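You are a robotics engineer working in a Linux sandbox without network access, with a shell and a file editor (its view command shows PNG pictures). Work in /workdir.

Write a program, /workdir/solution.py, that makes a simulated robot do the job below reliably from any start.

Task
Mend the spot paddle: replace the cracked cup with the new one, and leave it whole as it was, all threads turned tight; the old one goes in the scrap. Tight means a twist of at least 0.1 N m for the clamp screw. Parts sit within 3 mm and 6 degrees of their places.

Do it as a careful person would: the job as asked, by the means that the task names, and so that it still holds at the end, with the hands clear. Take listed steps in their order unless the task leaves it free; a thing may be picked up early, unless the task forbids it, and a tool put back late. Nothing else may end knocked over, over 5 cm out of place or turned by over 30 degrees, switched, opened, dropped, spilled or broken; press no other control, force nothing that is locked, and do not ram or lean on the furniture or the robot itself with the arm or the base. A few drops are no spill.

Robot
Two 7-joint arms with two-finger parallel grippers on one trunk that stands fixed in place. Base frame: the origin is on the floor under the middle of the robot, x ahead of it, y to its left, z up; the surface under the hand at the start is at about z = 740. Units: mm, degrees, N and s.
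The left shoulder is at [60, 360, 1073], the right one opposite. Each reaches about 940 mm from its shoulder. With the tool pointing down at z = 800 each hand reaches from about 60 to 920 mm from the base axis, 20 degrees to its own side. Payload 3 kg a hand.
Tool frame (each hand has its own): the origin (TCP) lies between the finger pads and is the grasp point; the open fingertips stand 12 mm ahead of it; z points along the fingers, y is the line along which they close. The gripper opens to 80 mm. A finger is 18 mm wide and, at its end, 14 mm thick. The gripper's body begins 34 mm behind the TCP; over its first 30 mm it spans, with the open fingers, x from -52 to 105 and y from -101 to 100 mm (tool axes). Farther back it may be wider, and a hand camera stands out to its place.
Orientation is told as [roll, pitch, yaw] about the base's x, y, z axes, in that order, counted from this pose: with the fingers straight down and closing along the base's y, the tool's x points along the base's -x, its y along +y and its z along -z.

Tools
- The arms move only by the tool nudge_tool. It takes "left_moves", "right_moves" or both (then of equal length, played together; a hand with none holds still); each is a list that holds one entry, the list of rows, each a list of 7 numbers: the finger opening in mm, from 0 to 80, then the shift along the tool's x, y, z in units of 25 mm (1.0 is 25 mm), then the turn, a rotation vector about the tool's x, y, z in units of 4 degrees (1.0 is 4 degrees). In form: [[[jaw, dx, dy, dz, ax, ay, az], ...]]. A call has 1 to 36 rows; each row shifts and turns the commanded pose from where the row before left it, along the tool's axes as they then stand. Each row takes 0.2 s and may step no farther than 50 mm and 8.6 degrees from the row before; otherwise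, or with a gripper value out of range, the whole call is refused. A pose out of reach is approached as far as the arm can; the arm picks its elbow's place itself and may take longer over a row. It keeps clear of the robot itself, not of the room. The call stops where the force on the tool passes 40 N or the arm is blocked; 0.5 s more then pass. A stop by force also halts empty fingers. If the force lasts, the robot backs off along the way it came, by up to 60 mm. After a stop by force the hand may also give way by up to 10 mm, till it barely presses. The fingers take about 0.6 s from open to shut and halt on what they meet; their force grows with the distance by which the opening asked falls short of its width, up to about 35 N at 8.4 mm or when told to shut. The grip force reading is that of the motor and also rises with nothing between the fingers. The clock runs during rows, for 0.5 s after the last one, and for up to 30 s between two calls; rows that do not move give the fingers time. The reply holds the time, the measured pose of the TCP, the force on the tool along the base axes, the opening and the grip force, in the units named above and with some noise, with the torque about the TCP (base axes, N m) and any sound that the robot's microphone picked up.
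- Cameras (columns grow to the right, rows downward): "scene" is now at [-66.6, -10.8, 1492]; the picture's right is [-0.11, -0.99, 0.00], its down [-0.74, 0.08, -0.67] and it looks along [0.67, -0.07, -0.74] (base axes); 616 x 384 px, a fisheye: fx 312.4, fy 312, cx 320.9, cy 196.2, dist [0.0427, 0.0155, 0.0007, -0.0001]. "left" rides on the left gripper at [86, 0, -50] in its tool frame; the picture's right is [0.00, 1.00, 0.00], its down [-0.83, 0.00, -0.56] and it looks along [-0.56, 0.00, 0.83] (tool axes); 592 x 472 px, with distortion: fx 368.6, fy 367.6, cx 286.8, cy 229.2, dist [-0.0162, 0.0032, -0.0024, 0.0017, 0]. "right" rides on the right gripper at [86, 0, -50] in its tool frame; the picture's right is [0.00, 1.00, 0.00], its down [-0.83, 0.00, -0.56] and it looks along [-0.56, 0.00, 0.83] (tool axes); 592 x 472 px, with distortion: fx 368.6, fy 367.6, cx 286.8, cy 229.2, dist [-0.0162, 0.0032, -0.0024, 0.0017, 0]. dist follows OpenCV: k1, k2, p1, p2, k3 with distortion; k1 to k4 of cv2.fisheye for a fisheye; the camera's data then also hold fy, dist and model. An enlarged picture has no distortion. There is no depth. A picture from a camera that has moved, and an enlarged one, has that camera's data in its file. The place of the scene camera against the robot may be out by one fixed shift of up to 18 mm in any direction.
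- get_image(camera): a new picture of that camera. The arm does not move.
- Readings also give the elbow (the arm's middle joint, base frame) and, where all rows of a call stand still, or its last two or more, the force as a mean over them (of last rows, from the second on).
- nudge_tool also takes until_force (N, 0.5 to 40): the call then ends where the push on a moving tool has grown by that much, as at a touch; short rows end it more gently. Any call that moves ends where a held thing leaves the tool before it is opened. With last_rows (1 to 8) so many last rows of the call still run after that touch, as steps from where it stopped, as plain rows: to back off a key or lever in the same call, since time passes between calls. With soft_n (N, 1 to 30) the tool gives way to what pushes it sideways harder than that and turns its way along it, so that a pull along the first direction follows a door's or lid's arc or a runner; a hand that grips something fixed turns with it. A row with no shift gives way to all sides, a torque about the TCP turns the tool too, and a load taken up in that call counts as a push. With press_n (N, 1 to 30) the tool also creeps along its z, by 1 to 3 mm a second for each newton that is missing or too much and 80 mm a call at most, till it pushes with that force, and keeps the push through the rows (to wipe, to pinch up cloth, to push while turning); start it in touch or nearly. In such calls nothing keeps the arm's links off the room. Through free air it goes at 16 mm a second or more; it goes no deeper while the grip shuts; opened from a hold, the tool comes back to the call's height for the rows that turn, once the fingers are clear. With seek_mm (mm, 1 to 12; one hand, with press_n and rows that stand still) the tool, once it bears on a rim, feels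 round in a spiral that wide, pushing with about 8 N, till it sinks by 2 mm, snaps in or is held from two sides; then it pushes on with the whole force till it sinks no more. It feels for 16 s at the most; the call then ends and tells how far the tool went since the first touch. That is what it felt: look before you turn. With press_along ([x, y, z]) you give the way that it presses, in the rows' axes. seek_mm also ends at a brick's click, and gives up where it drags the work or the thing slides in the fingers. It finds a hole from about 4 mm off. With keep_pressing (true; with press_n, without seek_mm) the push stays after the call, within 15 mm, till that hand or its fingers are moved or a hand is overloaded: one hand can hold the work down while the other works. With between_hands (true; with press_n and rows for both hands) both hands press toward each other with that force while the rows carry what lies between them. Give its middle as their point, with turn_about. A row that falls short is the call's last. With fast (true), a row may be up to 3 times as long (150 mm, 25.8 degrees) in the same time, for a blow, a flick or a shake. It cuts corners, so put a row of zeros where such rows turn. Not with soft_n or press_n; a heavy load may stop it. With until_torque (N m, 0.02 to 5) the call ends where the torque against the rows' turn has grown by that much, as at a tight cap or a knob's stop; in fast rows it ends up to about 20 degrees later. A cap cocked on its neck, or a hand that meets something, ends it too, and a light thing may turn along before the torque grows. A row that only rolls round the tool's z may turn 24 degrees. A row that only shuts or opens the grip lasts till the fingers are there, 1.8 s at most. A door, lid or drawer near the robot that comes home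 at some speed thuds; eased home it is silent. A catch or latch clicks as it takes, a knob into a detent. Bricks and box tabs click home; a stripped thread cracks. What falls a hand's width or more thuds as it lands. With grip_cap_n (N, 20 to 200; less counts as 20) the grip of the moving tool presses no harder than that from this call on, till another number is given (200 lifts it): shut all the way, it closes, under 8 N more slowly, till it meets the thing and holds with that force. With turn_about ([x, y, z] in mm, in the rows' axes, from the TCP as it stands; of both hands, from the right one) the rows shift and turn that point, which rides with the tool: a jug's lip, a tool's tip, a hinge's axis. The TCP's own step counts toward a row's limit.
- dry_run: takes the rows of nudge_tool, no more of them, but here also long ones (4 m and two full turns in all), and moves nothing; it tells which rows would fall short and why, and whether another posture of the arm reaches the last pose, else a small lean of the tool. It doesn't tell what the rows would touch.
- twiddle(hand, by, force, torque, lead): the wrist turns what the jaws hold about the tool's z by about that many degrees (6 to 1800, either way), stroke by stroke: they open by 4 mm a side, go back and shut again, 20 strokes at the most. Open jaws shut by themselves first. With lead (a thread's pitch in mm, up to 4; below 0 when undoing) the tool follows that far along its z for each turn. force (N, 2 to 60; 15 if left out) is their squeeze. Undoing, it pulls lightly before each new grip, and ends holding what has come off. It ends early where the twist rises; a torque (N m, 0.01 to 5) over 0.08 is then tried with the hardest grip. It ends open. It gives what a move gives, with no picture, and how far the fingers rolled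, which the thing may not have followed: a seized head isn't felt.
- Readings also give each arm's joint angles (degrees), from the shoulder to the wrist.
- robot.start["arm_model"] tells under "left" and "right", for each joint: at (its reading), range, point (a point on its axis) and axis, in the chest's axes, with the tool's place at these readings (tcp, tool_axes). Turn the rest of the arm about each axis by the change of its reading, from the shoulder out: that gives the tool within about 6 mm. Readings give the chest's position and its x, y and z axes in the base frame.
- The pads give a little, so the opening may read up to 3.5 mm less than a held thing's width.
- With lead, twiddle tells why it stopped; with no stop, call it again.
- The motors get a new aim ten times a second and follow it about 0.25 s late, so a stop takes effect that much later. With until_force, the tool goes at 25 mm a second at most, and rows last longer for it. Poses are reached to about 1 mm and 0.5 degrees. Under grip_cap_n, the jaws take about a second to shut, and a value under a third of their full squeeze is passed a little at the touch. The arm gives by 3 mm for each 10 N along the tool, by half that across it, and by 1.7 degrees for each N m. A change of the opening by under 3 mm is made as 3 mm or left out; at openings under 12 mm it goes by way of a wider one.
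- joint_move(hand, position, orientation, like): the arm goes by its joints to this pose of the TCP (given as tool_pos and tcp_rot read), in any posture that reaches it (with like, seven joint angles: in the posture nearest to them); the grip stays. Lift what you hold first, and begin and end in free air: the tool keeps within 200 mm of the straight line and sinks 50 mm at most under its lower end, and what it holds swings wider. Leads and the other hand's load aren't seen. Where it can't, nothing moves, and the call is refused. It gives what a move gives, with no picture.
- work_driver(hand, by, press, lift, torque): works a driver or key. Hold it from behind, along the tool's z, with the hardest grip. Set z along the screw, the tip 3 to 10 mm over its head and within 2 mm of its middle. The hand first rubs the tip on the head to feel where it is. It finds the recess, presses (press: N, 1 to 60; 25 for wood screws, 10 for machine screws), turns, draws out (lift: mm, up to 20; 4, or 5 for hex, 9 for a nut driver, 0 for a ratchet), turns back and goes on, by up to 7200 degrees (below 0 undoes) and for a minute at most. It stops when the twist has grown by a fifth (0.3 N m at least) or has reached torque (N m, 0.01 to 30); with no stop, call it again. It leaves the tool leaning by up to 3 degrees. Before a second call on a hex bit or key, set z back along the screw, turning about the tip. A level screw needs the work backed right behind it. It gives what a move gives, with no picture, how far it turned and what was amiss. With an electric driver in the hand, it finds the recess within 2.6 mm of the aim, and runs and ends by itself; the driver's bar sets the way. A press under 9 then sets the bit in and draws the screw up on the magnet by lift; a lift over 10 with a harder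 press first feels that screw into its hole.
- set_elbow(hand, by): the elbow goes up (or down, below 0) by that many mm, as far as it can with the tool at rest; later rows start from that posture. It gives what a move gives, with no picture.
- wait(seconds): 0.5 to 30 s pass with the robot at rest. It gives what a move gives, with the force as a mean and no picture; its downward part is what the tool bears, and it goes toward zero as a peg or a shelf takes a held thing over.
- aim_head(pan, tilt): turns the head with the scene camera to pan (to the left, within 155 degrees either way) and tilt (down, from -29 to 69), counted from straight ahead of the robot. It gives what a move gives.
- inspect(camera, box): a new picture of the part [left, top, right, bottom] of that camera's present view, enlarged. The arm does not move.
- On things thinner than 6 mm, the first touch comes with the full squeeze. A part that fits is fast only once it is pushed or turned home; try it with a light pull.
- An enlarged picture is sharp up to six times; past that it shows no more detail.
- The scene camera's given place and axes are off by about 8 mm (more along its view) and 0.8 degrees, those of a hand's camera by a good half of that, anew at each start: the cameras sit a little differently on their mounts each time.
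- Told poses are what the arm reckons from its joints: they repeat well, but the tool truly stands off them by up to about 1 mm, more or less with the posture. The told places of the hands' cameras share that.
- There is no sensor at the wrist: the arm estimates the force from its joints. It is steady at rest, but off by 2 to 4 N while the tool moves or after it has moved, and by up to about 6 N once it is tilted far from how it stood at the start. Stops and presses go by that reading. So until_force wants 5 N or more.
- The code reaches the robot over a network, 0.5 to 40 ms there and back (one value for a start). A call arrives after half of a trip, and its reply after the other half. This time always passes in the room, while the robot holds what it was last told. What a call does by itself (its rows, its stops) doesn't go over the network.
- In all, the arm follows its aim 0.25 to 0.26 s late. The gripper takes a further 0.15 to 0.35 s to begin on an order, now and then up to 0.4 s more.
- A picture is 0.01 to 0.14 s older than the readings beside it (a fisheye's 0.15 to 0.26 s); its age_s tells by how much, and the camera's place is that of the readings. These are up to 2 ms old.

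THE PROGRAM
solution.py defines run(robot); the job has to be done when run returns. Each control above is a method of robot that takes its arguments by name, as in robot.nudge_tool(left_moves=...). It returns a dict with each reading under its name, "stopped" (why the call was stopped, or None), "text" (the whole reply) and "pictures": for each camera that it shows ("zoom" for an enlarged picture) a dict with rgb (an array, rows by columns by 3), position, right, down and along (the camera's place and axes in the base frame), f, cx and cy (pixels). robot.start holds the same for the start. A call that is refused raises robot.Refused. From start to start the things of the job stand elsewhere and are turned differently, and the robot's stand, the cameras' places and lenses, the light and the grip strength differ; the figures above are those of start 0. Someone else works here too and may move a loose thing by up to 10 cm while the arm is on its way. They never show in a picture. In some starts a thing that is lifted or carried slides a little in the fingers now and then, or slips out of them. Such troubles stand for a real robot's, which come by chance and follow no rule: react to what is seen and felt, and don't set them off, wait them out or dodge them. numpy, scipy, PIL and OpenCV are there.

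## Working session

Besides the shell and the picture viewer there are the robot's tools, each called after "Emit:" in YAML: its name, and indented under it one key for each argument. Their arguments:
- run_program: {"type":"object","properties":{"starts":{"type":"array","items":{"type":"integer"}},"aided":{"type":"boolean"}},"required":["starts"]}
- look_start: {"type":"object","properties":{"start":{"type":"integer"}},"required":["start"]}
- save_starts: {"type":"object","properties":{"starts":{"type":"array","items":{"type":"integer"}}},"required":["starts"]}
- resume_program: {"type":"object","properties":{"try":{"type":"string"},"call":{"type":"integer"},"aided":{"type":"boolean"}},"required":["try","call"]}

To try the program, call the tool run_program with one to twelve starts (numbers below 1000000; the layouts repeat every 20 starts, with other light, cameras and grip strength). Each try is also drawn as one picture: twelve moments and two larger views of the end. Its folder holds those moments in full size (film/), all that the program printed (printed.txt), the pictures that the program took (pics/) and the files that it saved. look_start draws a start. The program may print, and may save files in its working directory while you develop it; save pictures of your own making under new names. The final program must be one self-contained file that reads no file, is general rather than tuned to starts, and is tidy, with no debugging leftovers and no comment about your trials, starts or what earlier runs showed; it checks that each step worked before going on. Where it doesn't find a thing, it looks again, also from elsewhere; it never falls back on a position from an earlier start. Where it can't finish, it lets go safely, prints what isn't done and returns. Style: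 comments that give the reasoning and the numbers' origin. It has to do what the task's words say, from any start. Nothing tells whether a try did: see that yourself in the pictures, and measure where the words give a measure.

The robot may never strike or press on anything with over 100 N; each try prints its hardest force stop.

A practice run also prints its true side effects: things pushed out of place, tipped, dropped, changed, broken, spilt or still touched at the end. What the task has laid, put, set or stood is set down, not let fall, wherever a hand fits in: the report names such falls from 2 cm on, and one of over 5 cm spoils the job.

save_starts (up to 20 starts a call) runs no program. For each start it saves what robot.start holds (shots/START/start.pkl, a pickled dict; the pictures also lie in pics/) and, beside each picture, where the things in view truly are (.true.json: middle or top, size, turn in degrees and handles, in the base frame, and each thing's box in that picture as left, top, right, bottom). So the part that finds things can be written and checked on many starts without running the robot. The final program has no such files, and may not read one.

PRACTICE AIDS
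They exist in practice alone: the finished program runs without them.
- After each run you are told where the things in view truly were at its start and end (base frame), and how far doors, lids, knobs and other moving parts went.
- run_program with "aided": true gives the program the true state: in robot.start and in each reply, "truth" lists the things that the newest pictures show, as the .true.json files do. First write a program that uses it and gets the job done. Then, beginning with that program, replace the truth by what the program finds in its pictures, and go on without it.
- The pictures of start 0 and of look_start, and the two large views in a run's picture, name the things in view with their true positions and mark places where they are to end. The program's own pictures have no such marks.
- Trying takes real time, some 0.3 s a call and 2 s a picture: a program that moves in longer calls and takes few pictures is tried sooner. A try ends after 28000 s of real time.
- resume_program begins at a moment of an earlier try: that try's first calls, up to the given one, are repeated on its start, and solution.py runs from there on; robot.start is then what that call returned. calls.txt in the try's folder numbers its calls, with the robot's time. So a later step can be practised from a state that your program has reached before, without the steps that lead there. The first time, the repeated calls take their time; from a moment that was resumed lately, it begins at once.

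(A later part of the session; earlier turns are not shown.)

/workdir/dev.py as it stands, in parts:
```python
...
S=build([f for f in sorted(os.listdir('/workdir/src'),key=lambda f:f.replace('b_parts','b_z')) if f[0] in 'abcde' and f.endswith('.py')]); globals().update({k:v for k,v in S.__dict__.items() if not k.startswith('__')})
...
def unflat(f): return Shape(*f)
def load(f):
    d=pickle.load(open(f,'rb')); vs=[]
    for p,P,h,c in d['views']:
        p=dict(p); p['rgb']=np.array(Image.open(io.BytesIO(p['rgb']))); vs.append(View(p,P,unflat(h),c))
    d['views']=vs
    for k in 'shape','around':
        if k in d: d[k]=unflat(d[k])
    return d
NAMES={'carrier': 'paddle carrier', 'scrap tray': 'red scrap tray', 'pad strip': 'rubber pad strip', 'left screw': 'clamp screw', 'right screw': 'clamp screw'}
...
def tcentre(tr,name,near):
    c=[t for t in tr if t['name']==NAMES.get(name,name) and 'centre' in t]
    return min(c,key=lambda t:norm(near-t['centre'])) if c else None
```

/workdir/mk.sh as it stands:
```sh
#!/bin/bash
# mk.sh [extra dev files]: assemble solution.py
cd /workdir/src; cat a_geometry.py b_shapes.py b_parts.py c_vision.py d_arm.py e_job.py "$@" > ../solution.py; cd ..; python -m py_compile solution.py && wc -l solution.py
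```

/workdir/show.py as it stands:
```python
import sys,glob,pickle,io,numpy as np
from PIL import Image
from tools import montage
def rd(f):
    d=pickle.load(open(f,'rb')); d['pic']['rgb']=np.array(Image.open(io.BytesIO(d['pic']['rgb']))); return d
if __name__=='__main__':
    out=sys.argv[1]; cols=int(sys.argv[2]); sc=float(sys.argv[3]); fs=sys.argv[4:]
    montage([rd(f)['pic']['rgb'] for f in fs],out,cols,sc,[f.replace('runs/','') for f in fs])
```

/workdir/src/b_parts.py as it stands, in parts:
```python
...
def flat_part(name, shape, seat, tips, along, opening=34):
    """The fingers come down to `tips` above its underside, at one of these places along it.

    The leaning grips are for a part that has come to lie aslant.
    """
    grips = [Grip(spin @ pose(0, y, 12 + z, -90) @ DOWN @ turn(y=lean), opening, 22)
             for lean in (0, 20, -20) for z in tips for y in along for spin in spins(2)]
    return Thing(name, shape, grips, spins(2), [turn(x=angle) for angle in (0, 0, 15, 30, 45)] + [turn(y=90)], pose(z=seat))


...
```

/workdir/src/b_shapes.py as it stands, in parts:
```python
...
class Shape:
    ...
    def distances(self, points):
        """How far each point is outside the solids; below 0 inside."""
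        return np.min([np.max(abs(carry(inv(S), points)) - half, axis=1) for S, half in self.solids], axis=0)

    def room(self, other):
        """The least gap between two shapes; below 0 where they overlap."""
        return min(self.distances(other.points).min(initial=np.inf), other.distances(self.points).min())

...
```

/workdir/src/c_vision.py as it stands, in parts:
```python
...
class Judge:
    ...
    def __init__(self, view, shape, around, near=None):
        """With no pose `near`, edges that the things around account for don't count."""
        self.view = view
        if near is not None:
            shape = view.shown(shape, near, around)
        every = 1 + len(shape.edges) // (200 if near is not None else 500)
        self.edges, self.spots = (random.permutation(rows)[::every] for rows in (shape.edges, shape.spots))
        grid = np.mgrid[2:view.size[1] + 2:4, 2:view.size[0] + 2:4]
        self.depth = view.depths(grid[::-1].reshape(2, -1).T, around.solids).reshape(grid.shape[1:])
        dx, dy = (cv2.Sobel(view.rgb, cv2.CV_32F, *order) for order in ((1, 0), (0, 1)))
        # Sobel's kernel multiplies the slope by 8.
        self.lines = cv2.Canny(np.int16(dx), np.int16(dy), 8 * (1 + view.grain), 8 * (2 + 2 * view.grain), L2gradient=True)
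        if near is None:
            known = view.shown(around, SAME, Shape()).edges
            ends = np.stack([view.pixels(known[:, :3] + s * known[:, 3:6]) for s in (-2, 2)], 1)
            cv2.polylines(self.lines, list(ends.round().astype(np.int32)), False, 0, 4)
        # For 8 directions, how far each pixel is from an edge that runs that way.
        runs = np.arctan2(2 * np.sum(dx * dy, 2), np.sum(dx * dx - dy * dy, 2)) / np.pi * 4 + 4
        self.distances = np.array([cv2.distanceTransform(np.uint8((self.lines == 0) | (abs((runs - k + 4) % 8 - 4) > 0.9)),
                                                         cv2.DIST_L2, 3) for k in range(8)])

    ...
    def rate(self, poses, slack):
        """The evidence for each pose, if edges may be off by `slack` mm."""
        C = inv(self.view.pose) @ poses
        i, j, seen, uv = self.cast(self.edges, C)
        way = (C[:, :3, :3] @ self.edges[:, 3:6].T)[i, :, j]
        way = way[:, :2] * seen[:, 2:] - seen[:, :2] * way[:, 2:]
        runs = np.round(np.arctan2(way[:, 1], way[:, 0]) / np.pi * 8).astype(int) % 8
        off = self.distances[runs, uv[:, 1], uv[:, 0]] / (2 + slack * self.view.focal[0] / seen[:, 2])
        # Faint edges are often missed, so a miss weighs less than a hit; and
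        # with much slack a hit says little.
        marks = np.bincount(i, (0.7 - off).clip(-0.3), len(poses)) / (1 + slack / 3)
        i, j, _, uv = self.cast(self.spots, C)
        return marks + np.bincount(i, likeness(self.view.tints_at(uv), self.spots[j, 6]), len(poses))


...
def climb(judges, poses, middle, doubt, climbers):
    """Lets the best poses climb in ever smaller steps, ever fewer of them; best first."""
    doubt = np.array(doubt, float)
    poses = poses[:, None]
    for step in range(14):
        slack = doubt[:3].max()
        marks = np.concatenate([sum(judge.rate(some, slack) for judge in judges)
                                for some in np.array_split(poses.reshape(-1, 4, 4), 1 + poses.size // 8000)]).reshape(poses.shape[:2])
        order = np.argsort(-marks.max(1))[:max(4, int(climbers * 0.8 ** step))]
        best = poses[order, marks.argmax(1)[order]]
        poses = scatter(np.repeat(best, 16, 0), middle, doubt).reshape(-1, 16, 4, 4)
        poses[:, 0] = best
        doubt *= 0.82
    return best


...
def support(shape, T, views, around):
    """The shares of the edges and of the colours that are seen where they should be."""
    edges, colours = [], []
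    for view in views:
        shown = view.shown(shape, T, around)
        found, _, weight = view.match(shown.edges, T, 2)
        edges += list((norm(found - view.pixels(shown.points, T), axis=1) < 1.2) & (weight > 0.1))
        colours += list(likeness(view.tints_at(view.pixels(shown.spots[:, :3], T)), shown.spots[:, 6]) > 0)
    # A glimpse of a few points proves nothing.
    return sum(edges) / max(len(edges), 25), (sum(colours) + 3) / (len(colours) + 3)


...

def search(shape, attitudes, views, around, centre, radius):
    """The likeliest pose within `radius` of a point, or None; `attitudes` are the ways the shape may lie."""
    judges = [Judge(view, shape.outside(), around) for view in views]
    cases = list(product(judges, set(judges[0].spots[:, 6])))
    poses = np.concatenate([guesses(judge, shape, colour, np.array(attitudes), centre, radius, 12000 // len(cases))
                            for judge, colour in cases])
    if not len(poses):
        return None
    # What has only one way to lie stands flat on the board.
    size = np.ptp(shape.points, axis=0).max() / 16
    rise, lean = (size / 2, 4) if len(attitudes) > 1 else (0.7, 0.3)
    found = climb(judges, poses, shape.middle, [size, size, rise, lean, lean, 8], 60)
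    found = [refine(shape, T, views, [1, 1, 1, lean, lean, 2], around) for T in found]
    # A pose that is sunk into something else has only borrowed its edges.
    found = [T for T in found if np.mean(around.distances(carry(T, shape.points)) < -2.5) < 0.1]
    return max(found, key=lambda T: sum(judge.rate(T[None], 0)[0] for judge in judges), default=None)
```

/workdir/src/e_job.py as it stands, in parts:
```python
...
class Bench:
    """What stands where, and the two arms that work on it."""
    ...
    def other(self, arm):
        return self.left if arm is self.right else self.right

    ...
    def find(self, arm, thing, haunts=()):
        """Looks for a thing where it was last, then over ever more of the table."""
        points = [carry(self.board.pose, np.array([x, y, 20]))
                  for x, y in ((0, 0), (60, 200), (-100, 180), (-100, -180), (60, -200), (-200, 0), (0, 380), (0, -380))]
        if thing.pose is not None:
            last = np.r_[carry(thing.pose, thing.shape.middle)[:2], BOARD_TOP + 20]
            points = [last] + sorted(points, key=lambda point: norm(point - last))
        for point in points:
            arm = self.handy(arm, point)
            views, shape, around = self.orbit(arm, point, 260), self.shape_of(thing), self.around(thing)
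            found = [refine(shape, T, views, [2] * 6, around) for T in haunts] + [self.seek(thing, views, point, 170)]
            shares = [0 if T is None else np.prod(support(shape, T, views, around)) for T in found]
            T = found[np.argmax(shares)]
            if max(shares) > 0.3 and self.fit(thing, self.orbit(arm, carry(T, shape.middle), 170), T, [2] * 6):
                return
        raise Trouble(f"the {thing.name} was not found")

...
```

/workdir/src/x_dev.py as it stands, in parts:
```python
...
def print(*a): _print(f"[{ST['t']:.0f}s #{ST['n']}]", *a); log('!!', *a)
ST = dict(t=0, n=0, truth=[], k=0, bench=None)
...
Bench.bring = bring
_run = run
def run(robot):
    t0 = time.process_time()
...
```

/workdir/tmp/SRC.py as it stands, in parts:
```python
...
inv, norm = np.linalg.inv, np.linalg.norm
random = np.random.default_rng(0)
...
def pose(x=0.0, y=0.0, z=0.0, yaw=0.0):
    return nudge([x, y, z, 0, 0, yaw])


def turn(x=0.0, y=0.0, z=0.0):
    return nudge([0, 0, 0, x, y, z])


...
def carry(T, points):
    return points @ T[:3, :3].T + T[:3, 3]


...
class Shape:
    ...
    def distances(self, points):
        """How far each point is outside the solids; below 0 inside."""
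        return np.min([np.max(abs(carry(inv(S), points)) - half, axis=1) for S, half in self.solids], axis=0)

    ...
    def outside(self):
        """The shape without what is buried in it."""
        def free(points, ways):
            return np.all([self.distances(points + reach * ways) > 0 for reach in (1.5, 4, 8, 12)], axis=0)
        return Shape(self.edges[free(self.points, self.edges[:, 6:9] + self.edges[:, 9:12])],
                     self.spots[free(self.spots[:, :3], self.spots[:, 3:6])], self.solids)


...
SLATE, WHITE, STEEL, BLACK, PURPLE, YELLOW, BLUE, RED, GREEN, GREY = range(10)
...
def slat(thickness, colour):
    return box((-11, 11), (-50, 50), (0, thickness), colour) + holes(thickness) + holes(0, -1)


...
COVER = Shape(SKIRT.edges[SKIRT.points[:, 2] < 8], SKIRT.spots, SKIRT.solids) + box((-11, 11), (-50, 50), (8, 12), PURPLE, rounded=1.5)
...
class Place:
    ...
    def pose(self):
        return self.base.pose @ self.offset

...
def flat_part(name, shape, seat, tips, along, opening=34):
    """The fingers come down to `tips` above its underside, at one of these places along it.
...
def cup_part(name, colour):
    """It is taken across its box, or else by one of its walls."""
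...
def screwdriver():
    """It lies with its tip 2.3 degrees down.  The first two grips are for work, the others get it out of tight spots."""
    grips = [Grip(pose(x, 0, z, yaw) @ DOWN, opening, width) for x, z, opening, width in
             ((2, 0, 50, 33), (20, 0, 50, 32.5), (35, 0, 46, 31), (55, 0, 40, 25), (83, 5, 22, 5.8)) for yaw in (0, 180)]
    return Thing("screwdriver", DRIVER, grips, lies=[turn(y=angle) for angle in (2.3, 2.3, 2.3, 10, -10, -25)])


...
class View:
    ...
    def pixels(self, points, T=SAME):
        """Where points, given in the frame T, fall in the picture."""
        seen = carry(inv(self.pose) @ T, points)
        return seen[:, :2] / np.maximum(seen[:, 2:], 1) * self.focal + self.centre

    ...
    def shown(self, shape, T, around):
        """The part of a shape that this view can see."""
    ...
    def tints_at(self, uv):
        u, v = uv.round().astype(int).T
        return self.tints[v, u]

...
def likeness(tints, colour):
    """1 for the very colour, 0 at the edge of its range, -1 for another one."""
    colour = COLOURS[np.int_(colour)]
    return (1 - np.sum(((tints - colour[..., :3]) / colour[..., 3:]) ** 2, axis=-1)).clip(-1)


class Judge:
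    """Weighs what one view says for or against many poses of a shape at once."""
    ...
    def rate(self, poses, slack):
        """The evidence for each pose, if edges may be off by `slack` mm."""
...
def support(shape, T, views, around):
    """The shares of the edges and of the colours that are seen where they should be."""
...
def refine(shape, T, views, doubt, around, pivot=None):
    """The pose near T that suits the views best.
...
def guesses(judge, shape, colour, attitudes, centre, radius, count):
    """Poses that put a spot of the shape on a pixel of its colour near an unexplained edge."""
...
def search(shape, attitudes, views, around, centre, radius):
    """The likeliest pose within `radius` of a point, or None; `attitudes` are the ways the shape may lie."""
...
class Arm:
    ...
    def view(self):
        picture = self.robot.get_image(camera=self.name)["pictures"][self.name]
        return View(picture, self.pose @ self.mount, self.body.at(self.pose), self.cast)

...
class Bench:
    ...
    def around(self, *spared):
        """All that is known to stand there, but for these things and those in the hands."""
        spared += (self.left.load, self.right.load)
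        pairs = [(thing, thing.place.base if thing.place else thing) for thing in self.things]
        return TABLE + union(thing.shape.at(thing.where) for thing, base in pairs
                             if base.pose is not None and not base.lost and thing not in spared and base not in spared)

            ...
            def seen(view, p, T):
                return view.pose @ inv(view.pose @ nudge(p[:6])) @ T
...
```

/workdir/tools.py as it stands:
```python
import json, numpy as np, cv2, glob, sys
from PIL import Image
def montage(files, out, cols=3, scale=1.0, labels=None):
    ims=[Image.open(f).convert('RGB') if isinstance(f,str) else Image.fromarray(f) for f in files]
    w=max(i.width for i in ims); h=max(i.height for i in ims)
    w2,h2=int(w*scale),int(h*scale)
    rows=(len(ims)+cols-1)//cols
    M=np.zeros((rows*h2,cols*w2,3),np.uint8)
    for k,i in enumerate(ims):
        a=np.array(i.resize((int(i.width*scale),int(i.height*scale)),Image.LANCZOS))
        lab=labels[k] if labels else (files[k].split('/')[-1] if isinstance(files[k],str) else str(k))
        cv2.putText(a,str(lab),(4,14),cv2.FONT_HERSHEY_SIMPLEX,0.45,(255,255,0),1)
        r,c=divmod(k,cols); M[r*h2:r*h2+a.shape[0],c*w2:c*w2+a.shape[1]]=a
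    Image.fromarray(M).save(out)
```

View /workdir/tmp/m.png

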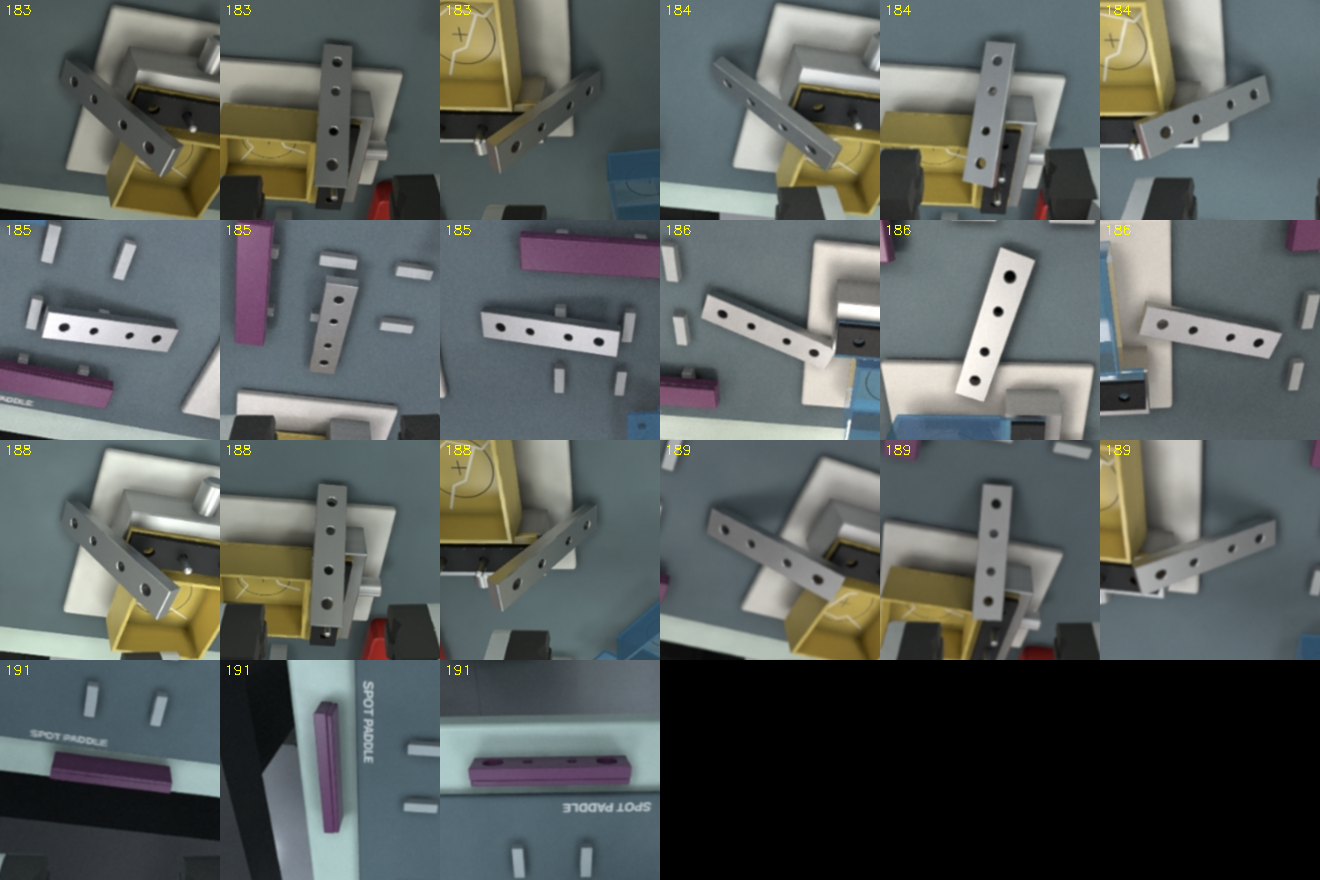

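```bash
cd /workdir && cat > t19.py <<'E'
from dev import *
import re
from multiprocessing import Pool
class R: start={'pictures':{}}
def things():
    return {'clamp bar':flat_part("clamp bar", slat(9, STEEL), 49, [1], (0,)),'pad strip':flat_part("s", slat(5, BLACK), 49, [1], (0,)),'screw cover':flat_part("c", COVER, 49, [1], (0,)),
     'new cup':cup_part('n',BLUE),'cracked cup':cup_part('o',YELLOW),'screwdriver':screwdriver()}
TH=things(); NAMES['screwdriver']='cross screwdriver'
def one(a):
    f,rep=a; d=load(f); th=TH[d['name']]; t=tcentre(d['truth'],d['name'],d['point'])
    S.random=np.random.default_rng(rep); t0=time.process_time()
    T=S.search(th.shape,th.lies,d['views'],d['around'],d['point'],d['radius']); dt=time.process_time()-t0
    e=999 if T is None else norm(carry(T,th.shape.middle)-t['centre'])
    return e,dt,(0,0) if T is None else support(th.shape,T,d['views'],d['around'])
if __name__=='__main__':
    pat=sys.argv[1]; reps=int(sys.argv[2]); fs=[]; seen=set()
    for f in sorted(glob.glob('runs/0[2-9][0-9]_*/d*seek*.pkl')):
        if not re.search(pat,f): continue
        d=pickle.load(open(f,'rb'))
        if d['name'] not in TH or 'around' not in d: continue
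        t=tcentre(d['truth'],d['name'],d['point'])
        if t is None or norm((t['centre']-d['point'])[:2])>d['radius']-20: continue
        key=(os.path.dirname(f),d['name'],tuple(np.round(np.array(t['centre'])/5)))
        if key in seen: continue
        seen.add(key); fs.append((f,t))
    with Pool(2) as p: res=p.map(one,[(f,r) for f,_ in fs for r in range(reps)])
    ok=0
    for i,(f,t) in enumerate(fs):
        r=res[i*reps:(i+1)*reps]; n=sum(x[0]<7 for x in r); ok+=n
        if n<reps or '-v' in sys.argv: print(f[5:],t['tilt'],[(round(x[0]),round(float(x[2][0]),2)) for x in r])
    print(ok,'of',len(res),'cpu',np.mean([x[1] for x in res]))
E
export OMP_NUM_THREADS=1 OPENBLAS_NUM_THREADS=1; time python t19.py '03[0-9]_.*seek(clampbar|padstrip|screwcover)' 3
```

```text
034_start183/d019_seekclampbar.pkl 55 [(44, 0.56), (40, 0.5), (43, 0.51)]
034_start184/d024_seekclampbar.pkl 50 [(37, 0.48), (38, 0.47), (36, 0.48)]
034_start185/d019_seekclampbar.pkl 9 [(999, 0.0), (101, 0.5), (999, 0.0)]
034_start187/d048_seekclampbar.pkl 6 [(82, 0.55), (82, 0.49), (82, 0.51)]
034_start188/d019_seekclampbar.pkl 58 [(41, 0.47), (51, 0.49), (50, 0.49)]
034_start189/d019_seekclampbar.pkl 34 [(42, 0.43), (1, 0.93), (36, 0.46)]
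46 of 63 cpu 1.6654563814444445
real	0m56.050s
user	1m49.630s
sys	0m0.925s
```

```bash
cd /workdir && cat > t20.py <<'E'
from t19 import *
ims=[]
for f in '183/d019','184/d024','185/d019','186/d048','187/d048','188/d019','189/d019':
    d=load(f'runs/034_start{f}_seekclampbar.pkl'); th=TH[d['name']]; t=tcentre(d['truth'],d['name'],d['point']); vs,ar=d['views'],d['around']
    c=[refine(th.shape,pose(*t['centre'],t['yaw']+90)@turn(x=s*t['tilt'])@pose(z=-4.5),vs,[1]*6,ar) for s in (1,-1)]
    T=max(c,key=lambda T:support(th.shape,T,vs,ar)[0])
    js=[Judge(v,th.shape.outside(),ar) for v in vs]
    F=S.search(th.shape,th.lies,vs,ar,d['point'],d['radius'])
    g=np.concatenate([guesses(j,th.shape,STEEL,np.array(th.lies),d['point'],d['radius'],4000) for j in js])
    m=g[:,:3,:3]@th.shape.middle+g[:,:3,3]; dist=norm(m-t['centre'],axis=1); ang=np.degrees(np.arccos(abs(g[:,:3,1]@T[:3,1]).clip(0,1)))
    r=sum(j.rate(g,6) for j in js); o=np.argsort(-r)
    near=(dist<15)&(ang<20)
    sp=[v.shown(th.shape,T,ar).spots for v in vs]
    print(f,np.round(support(th.shape,T,vs,ar),2),'true',[round(sum(j.rate(T[None],s)[0] for j in js)) for s in (0,2,6)],'found',F is not None and [round(sum(j.rate(F[None],s)[0] for j in js)) for s in (0,2,6)],
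      'near',near.sum(),'best near',r[near].max(initial=-99).round(),'top',r[o[[0,59]]].round(),'tint',[np.median(v.tints_at(v.pixels(s[:,:3],T)),axis=0) for v,s in zip(vs,sp)])
    j=js[1]; im=np.clip(j.view.rgb,0,255).astype('uint8').copy(); im[(likeness(j.view.tints,STEEL)>0.2)&(j.distances.min(0)<6)]=(255,0,0); im[j.lines>0]=(0,255,0); ims.append(im)
montage(ims[:6],'tmp/m.png',3,0.75,['']*6)
E
python t20.py
```

```text
183/d019 [0.92 0.76] true [121, 145, 127] found [76, 130, 146] near 10 best near 68.0 top [130.  97.] tint [array([-0.01, -0.  ,  4.39], dtype=float32), array([-0.  , -0.01,  4.59], dtype=float32), array([-0.01, -0.04,  4.46], dtype=float32)]
184/d024 [0.5  0.85] true [35, 122, 144] found [79, 134, 148] near 9 best near 101.0 top [123. 102.] tint [array([-0.02, -0.03,  4.53], dtype=float32), array([-0.  , -0.  ,  4.74], dtype=float32), array([-0.01, -0.02,  4.66], dtype=float32)]
185/d019 [0.97 0.68] true [263, 206, 140] found [72, 151, 167] near 50 best near 98.0 top [136. 116.] tint [array([-0.03, -0.01,  4.71], dtype=float32), array([-0.01, -0.02,  4.6 ], dtype=float32), array([-0.03, -0.01,  4.54], dtype=float32)]
186/d048 [0.9  0.79] true [279, 230, 162] found [265, 207, 141] near 70 best near 120.0 top [127.  93.] tint [array([ 0.  , -0.01,  5.05], dtype=float32), array([ 0.  , -0.02,  5.02], dtype=float32), array([0.  , 0.01, 4.68], dtype=float32)]
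187/d048 [0.97 0.66] true [246, 186, 118] found [80, 154, 168] near 52 best near 80.0 top [131.  95.] tint [array([-0.02, -0.02,  4.78], dtype=float32), array([-0.02, -0.01,  4.71], dtype=float32), array([-0.03, -0.01,  4.72], dtype=float32)]
188/d019 [0.96 0.83] true [180, 187, 159] found [67, 125, 145] near 6 best near 61.0 top [119.  94.] tint [array([-0.01, -0.02,  4.71], dtype=float32), array([ 0.  , -0.03,  4.66], dtype=float32), array([-0.01, -0.04,  4.57], dtype=float32)]
189/d019 [0.92 0.79] true [227, 205, 163] found [100, 169, 172] near 16 best near 81.0 top [134. 103.] tint [array([ 0.  , -0.01,  4.62], dtype=float32), array([ 0.  , -0.01,  4.81], dtype=float32), array([-0.  , -0.01,  4.64], dtype=float32)]
```

View /workdir/tmp/m.png

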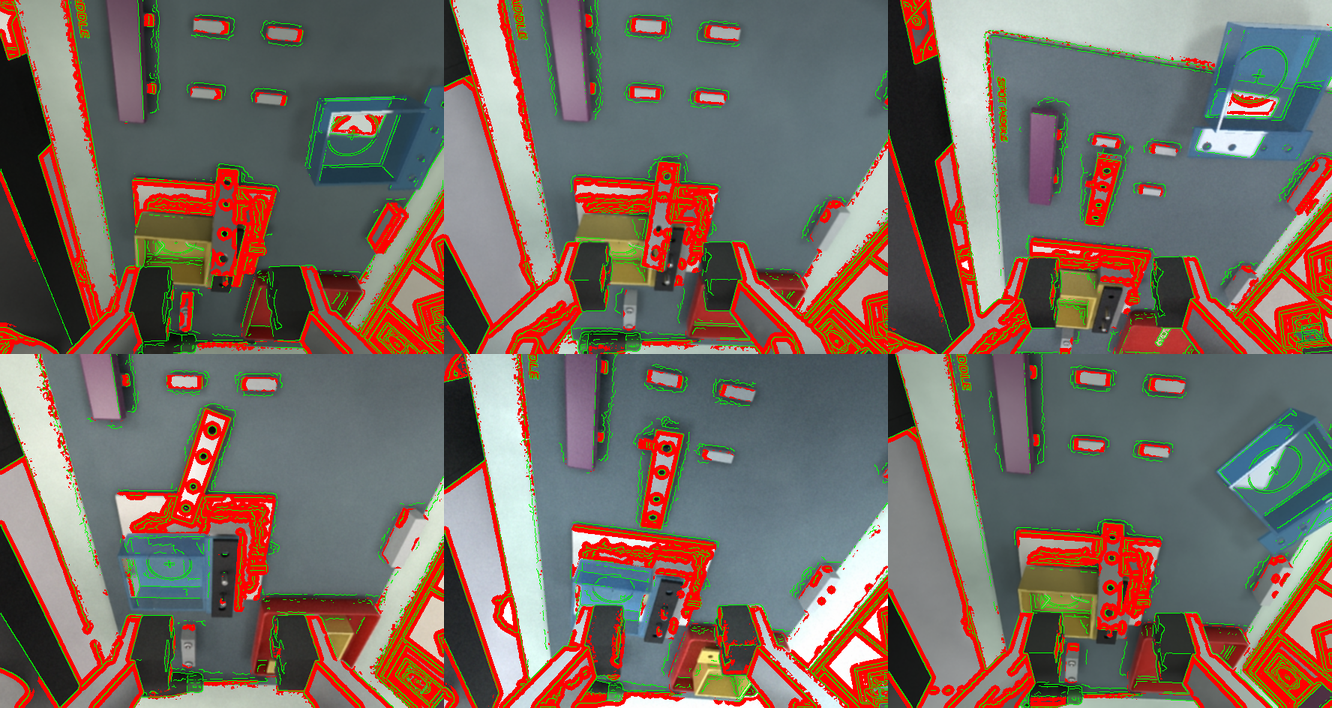

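```bash
cd /workdir && python - <<'E'
def sub(path, pairs):
    s=open(path).read()
    for a,b in pairs:
        assert s.count(a)==1,(s.count(a),a)
        s=s.replace(a,b)
    open(path,'w').write(s)
sub('src/c_vision.py',[
('''        order = np.argsort(-marks.max(1))[:max(4, int(climbers * 0.8 ** step))]
        best = poses[order, marks.argmax(1)[order]]
''','''        order = np.argsort(-marks.max(1))
        best = poses[order, marks.argmax(1)[order]]
        # Of poses that are much the same only the best goes on, or one patch of clutter would draw them all.
        cells = np.c_[(best[:, :3, :3] @ middle + best[:, :3, 3]) / (2 * slack), best[:, :3, 1] * 20 / doubt[3:].max()].round()
        best = best[np.sort(np.unique(cells, axis=0, return_index=True)[1])][:max(4, int(climbers * 0.8 ** step))]
'''),
('''centre, radius, 12000 // len(cases))''','''centre, radius, EFFORT[0] // len(cases))'''),
('''lean, lean, 8], 60)''','''lean, lean, 8], EFFORT[1])'''),
('''def search(shape''','''EFFORT = [24000, 300]
def search(shape'''),
])
sub('src/b_parts.py',[('(0, 0, 15, 30, 45)','(0, 0, 15, 30, 45, 60)')])
E
export OMP_NUM_THREADS=1 OPENBLAS_NUM_THREADS=1; time python t19.py '03[0-9]_.*seek(clampbar)' 4
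```

```text
034_start183/d019_seekclampbar.pkl 55 [(3, 0.81), (3, 0.77), (3, 0.8), (47, 0.56)]
034_start184/d024_seekclampbar.pkl 50 [(35, 0.45), (45, 0.54), (0, 0.85), (45, 0.53)]
034_start185/d019_seekclampbar.pkl 9 [(1, 0.97), (1, 0.97), (1, 0.97), (102, 0.57)]
31 of 36 cpu 6.3274529831388895
real	2m11.042s
user	3m51.767s
sys	0m0.614s
```

```bash
cd /workdir && cp src/c_vision.py tmp/c0.py && export OMP_NUM_THREADS=1 OPENBLAS_NUM_THREADS=1; sed -i 's/^EFFORT = .*/EFFORT = [12000, 150]/' tmp/c0.py
try() { cp tmp/c0.py src/c_vision.py; python - "$@" <<'E'
import sys
s=open('src/c_vision.py').read()
V={'1':('8 * (1 + view.grain), 8 * (2 + 2 * view.grain)','(8 if near is not None else 20) * (1 + view.grain), (8 if near is not None else 20) * (2 + 2 * view.grain)'),
'2':('self.spots[j, 6]), len(poses))','self.spots[j, 6]).clip(max=0.3), len(poses))'),
'3':('''    if not len(poses):
        return None
''','''    marks = shape.points[::len(shape.points) // 12]
    points = np.einsum("nij,mj->nmi", poses[:, :3, :3], marks) + poses[:, None, :3, 3]
    poses = poses[np.mean(around.distances(points.reshape(-1, 3)).reshape(len(poses), len(marks)) < -4, axis=1) < 0.1]
    if not len(poses):
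        return None
''')}
for k in sys.argv[1]:
    if k in V: assert V[k][0] in s; s=s.replace(*V[k])
open('src/c_vision.py','w').write(s)
E
echo "== $1"; python t19.py '03[0-9]_.*seek(clampbar)' 4; }; try 1; try 2; try 3; try 13
```

```text
== 1
034_start184/d024_seekclampbar.pkl 50 [(0, 0.65), (16, 0.52), (7, 0.54), (11, 0.56)]
33 of 36 cpu 3.3299474697222227
== 2
034_start184/d024_seekclampbar.pkl 50 [(2, 0.63), (999, 0.0), (2, 0.63), (207, 0.48)]
034_start185/d019_seekclampbar.pkl 9 [(1, 0.97), (101, 0.52), (100, 0.59), (1, 0.97)]
034_start187/d048_seekclampbar.pkl 6 [(81, 0.58), (1, 0.97), (1, 0.97), (1, 0.96)]
034_start188/d019_seekclampbar.pkl 58 [(1, 0.86), (1, 0.95), (1, 0.92), (47, 0.55)]
30 of 36 cpu 3.2872388233055556
== 3
034_start183/d019_seekclampbar.pkl 55 [(41, 0.51), (33, 0.52), (2, 0.93), (44, 0.53)]
034_start184/d024_seekclampbar.pkl 50 [(45, 0.49), (33, 0.48), (45, 0.52), (37, 0.43)]
034_start185/d019_seekclampbar.pkl 9 [(95, 0.52), (1, 0.97), (102, 0.55), (95, 0.56)]
034_start187/d048_seekclampbar.pkl 6 [(82, 0.5), (82, 0.55), (1, 0.97), (0, 0.98)]
24 of 36 cpu 3.6561978633055556
== 13
034_start183/d019_seekclampbar.pkl 55 [(2, 0.93), (3, 0.81), (3, 0.84), (31, 0.45)]
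034_start184/d024_seekclampbar.pkl 50 [(2, 0.6), (1, 0.85), (6, 0.54), (17, 0.52)]
34 of 36 cpu 3.7232811403333335
```

```bash
cd /workdir && export OMP_NUM_THREADS=1 OPENBLAS_NUM_THREADS=1; sed -i 's/^EFFORT = .*/EFFORT = [24000, 300]/' tmp/c0.py
cat > tmp/try.sh <<'F'
cp tmp/c0.py src/c_vision.py; python - "$1" <<'E'
import sys
s=open('src/c_vision.py').read()
V={'1':('8 * (1 + view.grain), 8 * (2 + 2 * view.grain)','(8 if near is not None else 20) * (1 + view.grain), (8 if near is not None else 20) * (2 + 2 * view.grain)'),
'2':('self.spots[j, 6]), len(poses))','self.spots[j, 6]).clip(max=0.5), len(poses))')}
for k in sys.argv[1]:
    if k in V: assert V[k][0] in s; s=s.replace(*V[k])
open('src/c_vision.py','w').write(s)
E
echo "== $1"; python t19.py "$2" $3
F
bash tmp/try.sh 12 '03[0-9]_.*seek(clampbar)' 4; bash tmp/try.sh 1 '0[34][0-9]_.*seek' 2
```

```text
== 12
034_start184/d024_seekclampbar.pkl 50 [(0, 0.84), (218, 0.5), (208, 0.49), (2, 0.75)]
034_start185/d019_seekclampbar.pkl 9 [(94, 0.54), (1, 0.97), (1, 0.97), (1, 0.95)]
33 of 36 cpu 6.362716287111112
== 1
038_start200/d013_seekscrewdriver.pkl 9 [(9, 0.57), (4, 0.65)]
79 of 80 cpu 5.451045230412499
```

```bash
cd /workdir && for s in 184 185 186 188 189; do echo == $s; grep -v "^  " runs/034_start$s/log.txt | grep -E "^FIT.*clamp bar True|Giving" | tail -3 | cut -c1-170; done; for s in 180 181 182 187 190 191; do echo == $s; cut -c1-110 runs/034_start$s/printed.txt | tail -4; done
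```

```text
== 184
FIT v25 clamp bar True 0.81 1.00 at [ 504.2 -100.9  787.7    0.1    0.5   -0.2] moved [ 17.8 -95.8 -39.8   0.    0.6   0.1] ERR [ 11.2 -62.9   3.2] yaw 8.8 tilt 1/50
!! Giving up: the clamp bar lies so that it cannot be grasped. Not done: take the clamp bar off; take the pad strip off; scrap the cracked cup; fit the new cup; fit the p
== 185
FIT v24 clamp bar True 0.94 1.00 at [405.3 -50.9 787.6  -0.1   0.6  -0.2] moved [  34.6 -191.1  -21.7    0.1    0.6   -0.2] ERR [  31.3 -158.9   32.1] yaw -0.2 tilt 1/9
!! Giving up: the clamp bar lies so that it cannot be grasped. Not done: take the clamp bar off; take the pad strip off; scrap the cracked cup; fit the new cup; fit the p
== 186
FIT v47 clamp bar True 0.89 0.86 at [420.3 139.6 755.9  -0.1   0.   -0.1] moved [ 0.2  0.1  0.  -0.   0.   0. ] ERR [0.3 0.6 0.4] yaw -0.1 tilt 0/0
FIT v49 clamp bar True 0.96 1.00 at [455.  -50.1 787.3  -0.1  -0.7   0.3] moved [  8.7 -46.8 -38.1  -0.2  -1.    0.1] ERR [ 24.9 -97.1  33.8] yaw 18.3 tilt 1/6
!! Giving up: the clamp bar lies so that it cannot be grasped. Not done: fit the clamp bar; do up the left screw; do up the right screw; press the cover on.
== 188
FIT v32 clamp bar True 0.81 1.00 at [ 504.  -100.7  788.1   -0.1    0.1   -0.9] moved [ 17.6 -94.9 -39.4   0.1   0.2  -0.4] ERR [  6.  -59.7   1.6] yaw -1.9 tilt 0/54
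!! Giving up: the clamp bar lies so that it cannot be grasped. Not done: take the clamp bar off; take the pad strip off; scrap the cracked cup; fit the new cup; fit the p
== 189
FIT v30 clamp bar True 0.88 1.00 at [454.4  -0.3 787.8  -0.    0.7   0.5] moved [  22.5 -127.1  -37.5    0.1    0.7    0. ] ERR [ 17.4 -82.3  12.3] yaw -6.5 tilt 1/34
!! Giving up: the clamp bar lies so that it cannot be grasped. Not done: take the clamp bar off; take the pad strip off; scrap the cracked cup; fit the new cup; fit the p
== 180
[430s #199] Trying again: the new cup slipped out of the fingers.
[1011s #523] The paddle is mended.
cpu 37
== 181
[391s #177] Trying again: the cracked cup slipped out of the fingers.
[523s #252] Trying again: the pad strip slipped out of the fingers.
[1060s #545] The paddle is mended.
cpu 40
== 182
[566s #285] Trying again: the hand did not get to the new cup.
[576s #293] Trying again: the hand did not get to the new cup.
[578s #295] Giving up: the new cup could not be put in its place. Not done: fit the new cup; fit the pad strip
cpu 29
== 187
[353s #155] Trying again: the pad strip slipped out of the fingers.
[543s #274] Trying again: the clamp bar slipped out of the fingers.
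[1124s #578] The paddle is mended.
cpu 51
== 190
[514s #243] Trying again: the pad strip slipped out of the fingers.
[557s #271] Trying again: the pad strip slipped out of the fingers.
[1121s #578] The paddle is mended.
cpu 47
== 191
[61s #31] Trying again: the screw cover slipped out of the fingers.
[137s #83] Giving up: the screw cover lies so that it cannot be grasped. Not done: take the cover off; take th
cpu 16
```

```bash
cd /workdir && for r in $(ls -d runs/0{2[5-9],3[0-4]}_start*); do [ -f $r/log.txt ] || continue; n=$(grep -c "^> pick" $r/log.txt); echo "$r picks $n staged $(grep -c STAGED $r/log.txt) :" $(grep -v "^  " $r/log.txt | awk '/STAGED/{st=1} /slipped out/{sub(/.*: the /,""); sub(/ slipped.*/,""); printf "[%s%s", (st?"S ":""), $0; st=0; w=1} w&&/^SEEK/{printf " %s]", $NF=="" ? "" : $(NF-1); w=0}'); done | grep -v "picks [0-5] " | awk '{p+=$3; n++} /\[/{print} END{print n, "runs", p, "picks"}' | cut -c6-170
```

```text
028_start121 picks 6 staged 0 : [pad strip 0/0')]
033_start161 picks 16 staged 0 : [pad strip 0/0')][pad strip 0/0')][pad strip 2/0')]
033_start178 picks 10 staged 0 : [pad strip 1/0')][clamp bar 87/41')]
034_start180 picks 13 staged 1 : [S new cup 8/8')]
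034_start181 picks 14 staged 2 : [S cracked cup 41/41')][S pad strip 0/0')]
034_start182 picks 7 staged 2 : [S screw cover 12/8')][S new cup 34/35')]
034_start186 picks 9 staged 2 : [S pad strip 5/5')][S clamp bar None]
034_start187 picks 14 staged 2 : [S pad strip 47/47')][S clamp bar 102/6')]
034_start190 picks 14 staged 3 : [S screw cover 10/6')][S clamp bar 1/0')][S pad strip 0/0')][pad strip 35/35')]
ns 415 picks
```

```bash
cd /workdir && cp tmp/c0.py src/c_vision.py && cat > tmp/sub.py <<'E'
def sub(path, pairs):
    s=open(path).read()
    for a,b in pairs:
        assert s.count(a)==1,(s.count(a),a)
        s=s.replace(a,b)
    open(path,'w').write(s)
E
python - <<'E'
import sys; sys.path.insert(0,'tmp')
from sub import sub
sub('src/c_vision.py',[
('EFFORT = [24000, 300]\n',''),('EFFORT[0]','24000'),('EFFORT[1]','300'),
('''        """With no pose `near`, edges that the things around account for don't count."""''',
 '''        """With no pose `near`, faint edges don't count, nor those that the things around account for."""'''),
('''        # Sobel's kernel multiplies the slope by 8.
        self.lines = cv2.Canny(np.int16(dx), np.int16(dy), 8 * (1 + view.grain), 8 * (2 + 2 * view.grain), L2gradient=True)
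''','''        # Sobel's kernel multiplies the slope by 8.  Soft shadows stay under 2.5 times the least slope that shows.
        least = 8 * (1 + view.grain) * (2.5 if near is None else 1)
        self.lines = cv2.Canny(np.int16(dx), np.int16(dy), least, 2 * least, L2gradient=True)
'''),
('''    # A glimpse of a few points proves nothing.
''','''    # A top face that would lie inside something else speaks against the pose, though it isn't seen.
    tops = shape.spots[shape.spots[:, 3:6] @ T[2, :3] > 0.5]
    colours += [False] * np.sum(around.distances(carry(T, tops[:, :3] - tops[:, 3:6])) < 0)
    # A glimpse of a few points proves nothing.
'''),
])
sub('src/b_shapes.py',[('for S, half in self.solids], axis=0)','for S, half in self.solids], axis=0, initial=np.inf)'),
('''self.distances(other.points).min(initial=np.inf), other''','''self.distances(other.points).min(initial=np.inf), other''')])
sub('src/e_job.py',[('        for point in points:\n            arm = self.handy','        for point in points + points[:3]:\n            arm = self.handy')])
sub('src/x_dev.py',[('''_run = run
''','''_ud = Bench.use_driver
def use_driver(self, *a): ST['fresh'] = True; return _ud(self, *a)
Bench.use_driver = use_driver
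_run = run
''')])
E
cat > t21.py <<'E'
from t19 import *
# does the buried-face rule change any recorded fit?
for f in sorted(glob.glob('runs/03[34]_*/d*fit*.pkl')+glob.glob('runs/043_*/d*fit*.pkl')):
    d=pickle.load(open(f,'rb')); sh,ar,T=unflat(d['shape']),unflat(d['around']),d['T']
    tops=sh.spots[sh.spots[:,3:6]@T[2,:3]>0.5]; n=np.sum(ar.distances(carry(T,tops[:,:3]-tops[:,3:6]))<0)
    t=tcentre(d['truth'],d['name'],carry(T,sh.middle))
    if n: print(f[5:],n,len(tops),t and round(norm(t['centre']-carry(T,sh.middle))))
E
python t21.py; cat t10.py | head -30
```

```text
033_start161/d038_fitpadstrip.pkl 22 22 179
033_start178/d053_fitclampbar.pkl 6 22 72
033_start178/d054_fitclampbar.pkl 3 22 32
033_start178/d056_fitclampbar.pkl 22 22 73
034_start183/d020_fitclampbar.pkl 2 22 33
034_start183/d024_fitclampbar.pkl 2 22 34
034_start183/d032_fitclampbar.pkl 4 22 61
034_start184/d025_fitclampbar.pkl 22 22 64
034_start185/d020_fitclampbar.pkl 7 22 102
034_start185/d024_fitclampbar.pkl 22 22 165
034_start186/d023_fitpadstrip.pkl 22 22 128
034_start186/d049_fitclampbar.pkl 22 22 106
034_start187/d049_fitclampbar.pkl 2 22 85
034_start187/d053_fitclampbar.pkl 4 22 138
034_start188/d020_fitclampbar.pkl 3 22 42
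034_start188/d024_fitclampbar.pkl 2 22 50
034_start188/d032_fitclampbar.pkl 22 22 60
034_start189/d020_fitclampbar.pkl 1 22 40
034_start189/d026_fitclampbar.pkl 3 22 39
034_start189/d030_fitclampbar.pkl 22 22 85
# offline: the planning parts, with true poses
from dev import *
cal=pickle.load(open('tmp/cal.pkl','rb'))
class R: pass
for n in range(20):
    r=R(); r.start=pickle.load(open(f'shots/{n}/start.pkl','rb')); b=Bench(r)
    import json
    tr=[x for f in glob.glob(f'shots/{n}/**/*.true.json',recursive=True) for v in json.load(open(f)).values() if isinstance(v,list) for x in v]
    d=dict(truth=tr); C=truth(d,'paddle carrier')
    if C is None: C=truth(d,'screw cover')@pose(z=-59)
    b.carrier.pose=C; b.board.pose=C@pose(30); b.stand.pose=b.board.pose@STAND_AT; b.tray.pose=b.board.pose@pose(90,-140); b.new.pose=truth(d,'new cup')
    if b.new.pose is None: print(n,'no cup'); continue
    pass
    t0=time.time(); out=[n]
    def do(arm,th,pl):
        g=b.choose_grip(arm,th,pl); ob=b.obstacles(th); out.append(f"{th.name[:6]} g{th.grips.index(g)} {b.room(arm,th.where,g,ob):.1f}/{max(b.room(arm,pl.pose@t,g,ob) for t in th.twins):.1f}")
        th.loosen()
        th.pose=pl.pose; th.place=pl if pl.play<3 else None
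    L,Q=b.left,b.right
    do(L,b.cover,b.spare_place(L,b.cover))
    for s in b.screws: s.place=b.mouth_of(s); do(Q,s,b.spare_place(Q,s))
    do(L,b.bar,b.spare_place(L,b.bar)); pl=b.spare_place(L,b.strip); out.append(str(as_nudge(pl.offset)[[0,1,5]])); do(L,b.strip,pl)
    b.bring=do; b.scrap()
    for p in b.new,b.strip,b.bar: b.seat(p)
    for s in b.screws: do(Q,s,Place(b.carrier,raised(s.seat,4),19))
    b.seat(b.cover); print(*out,round(time.time()-t0,1))
```

```bash
cd /workdir && sed -i 's/^STAGE = .*/STAGE = 0.35/' src/x_dev.py && ./mk.sh x_dev.py
```

```text
1621 solution.py
```

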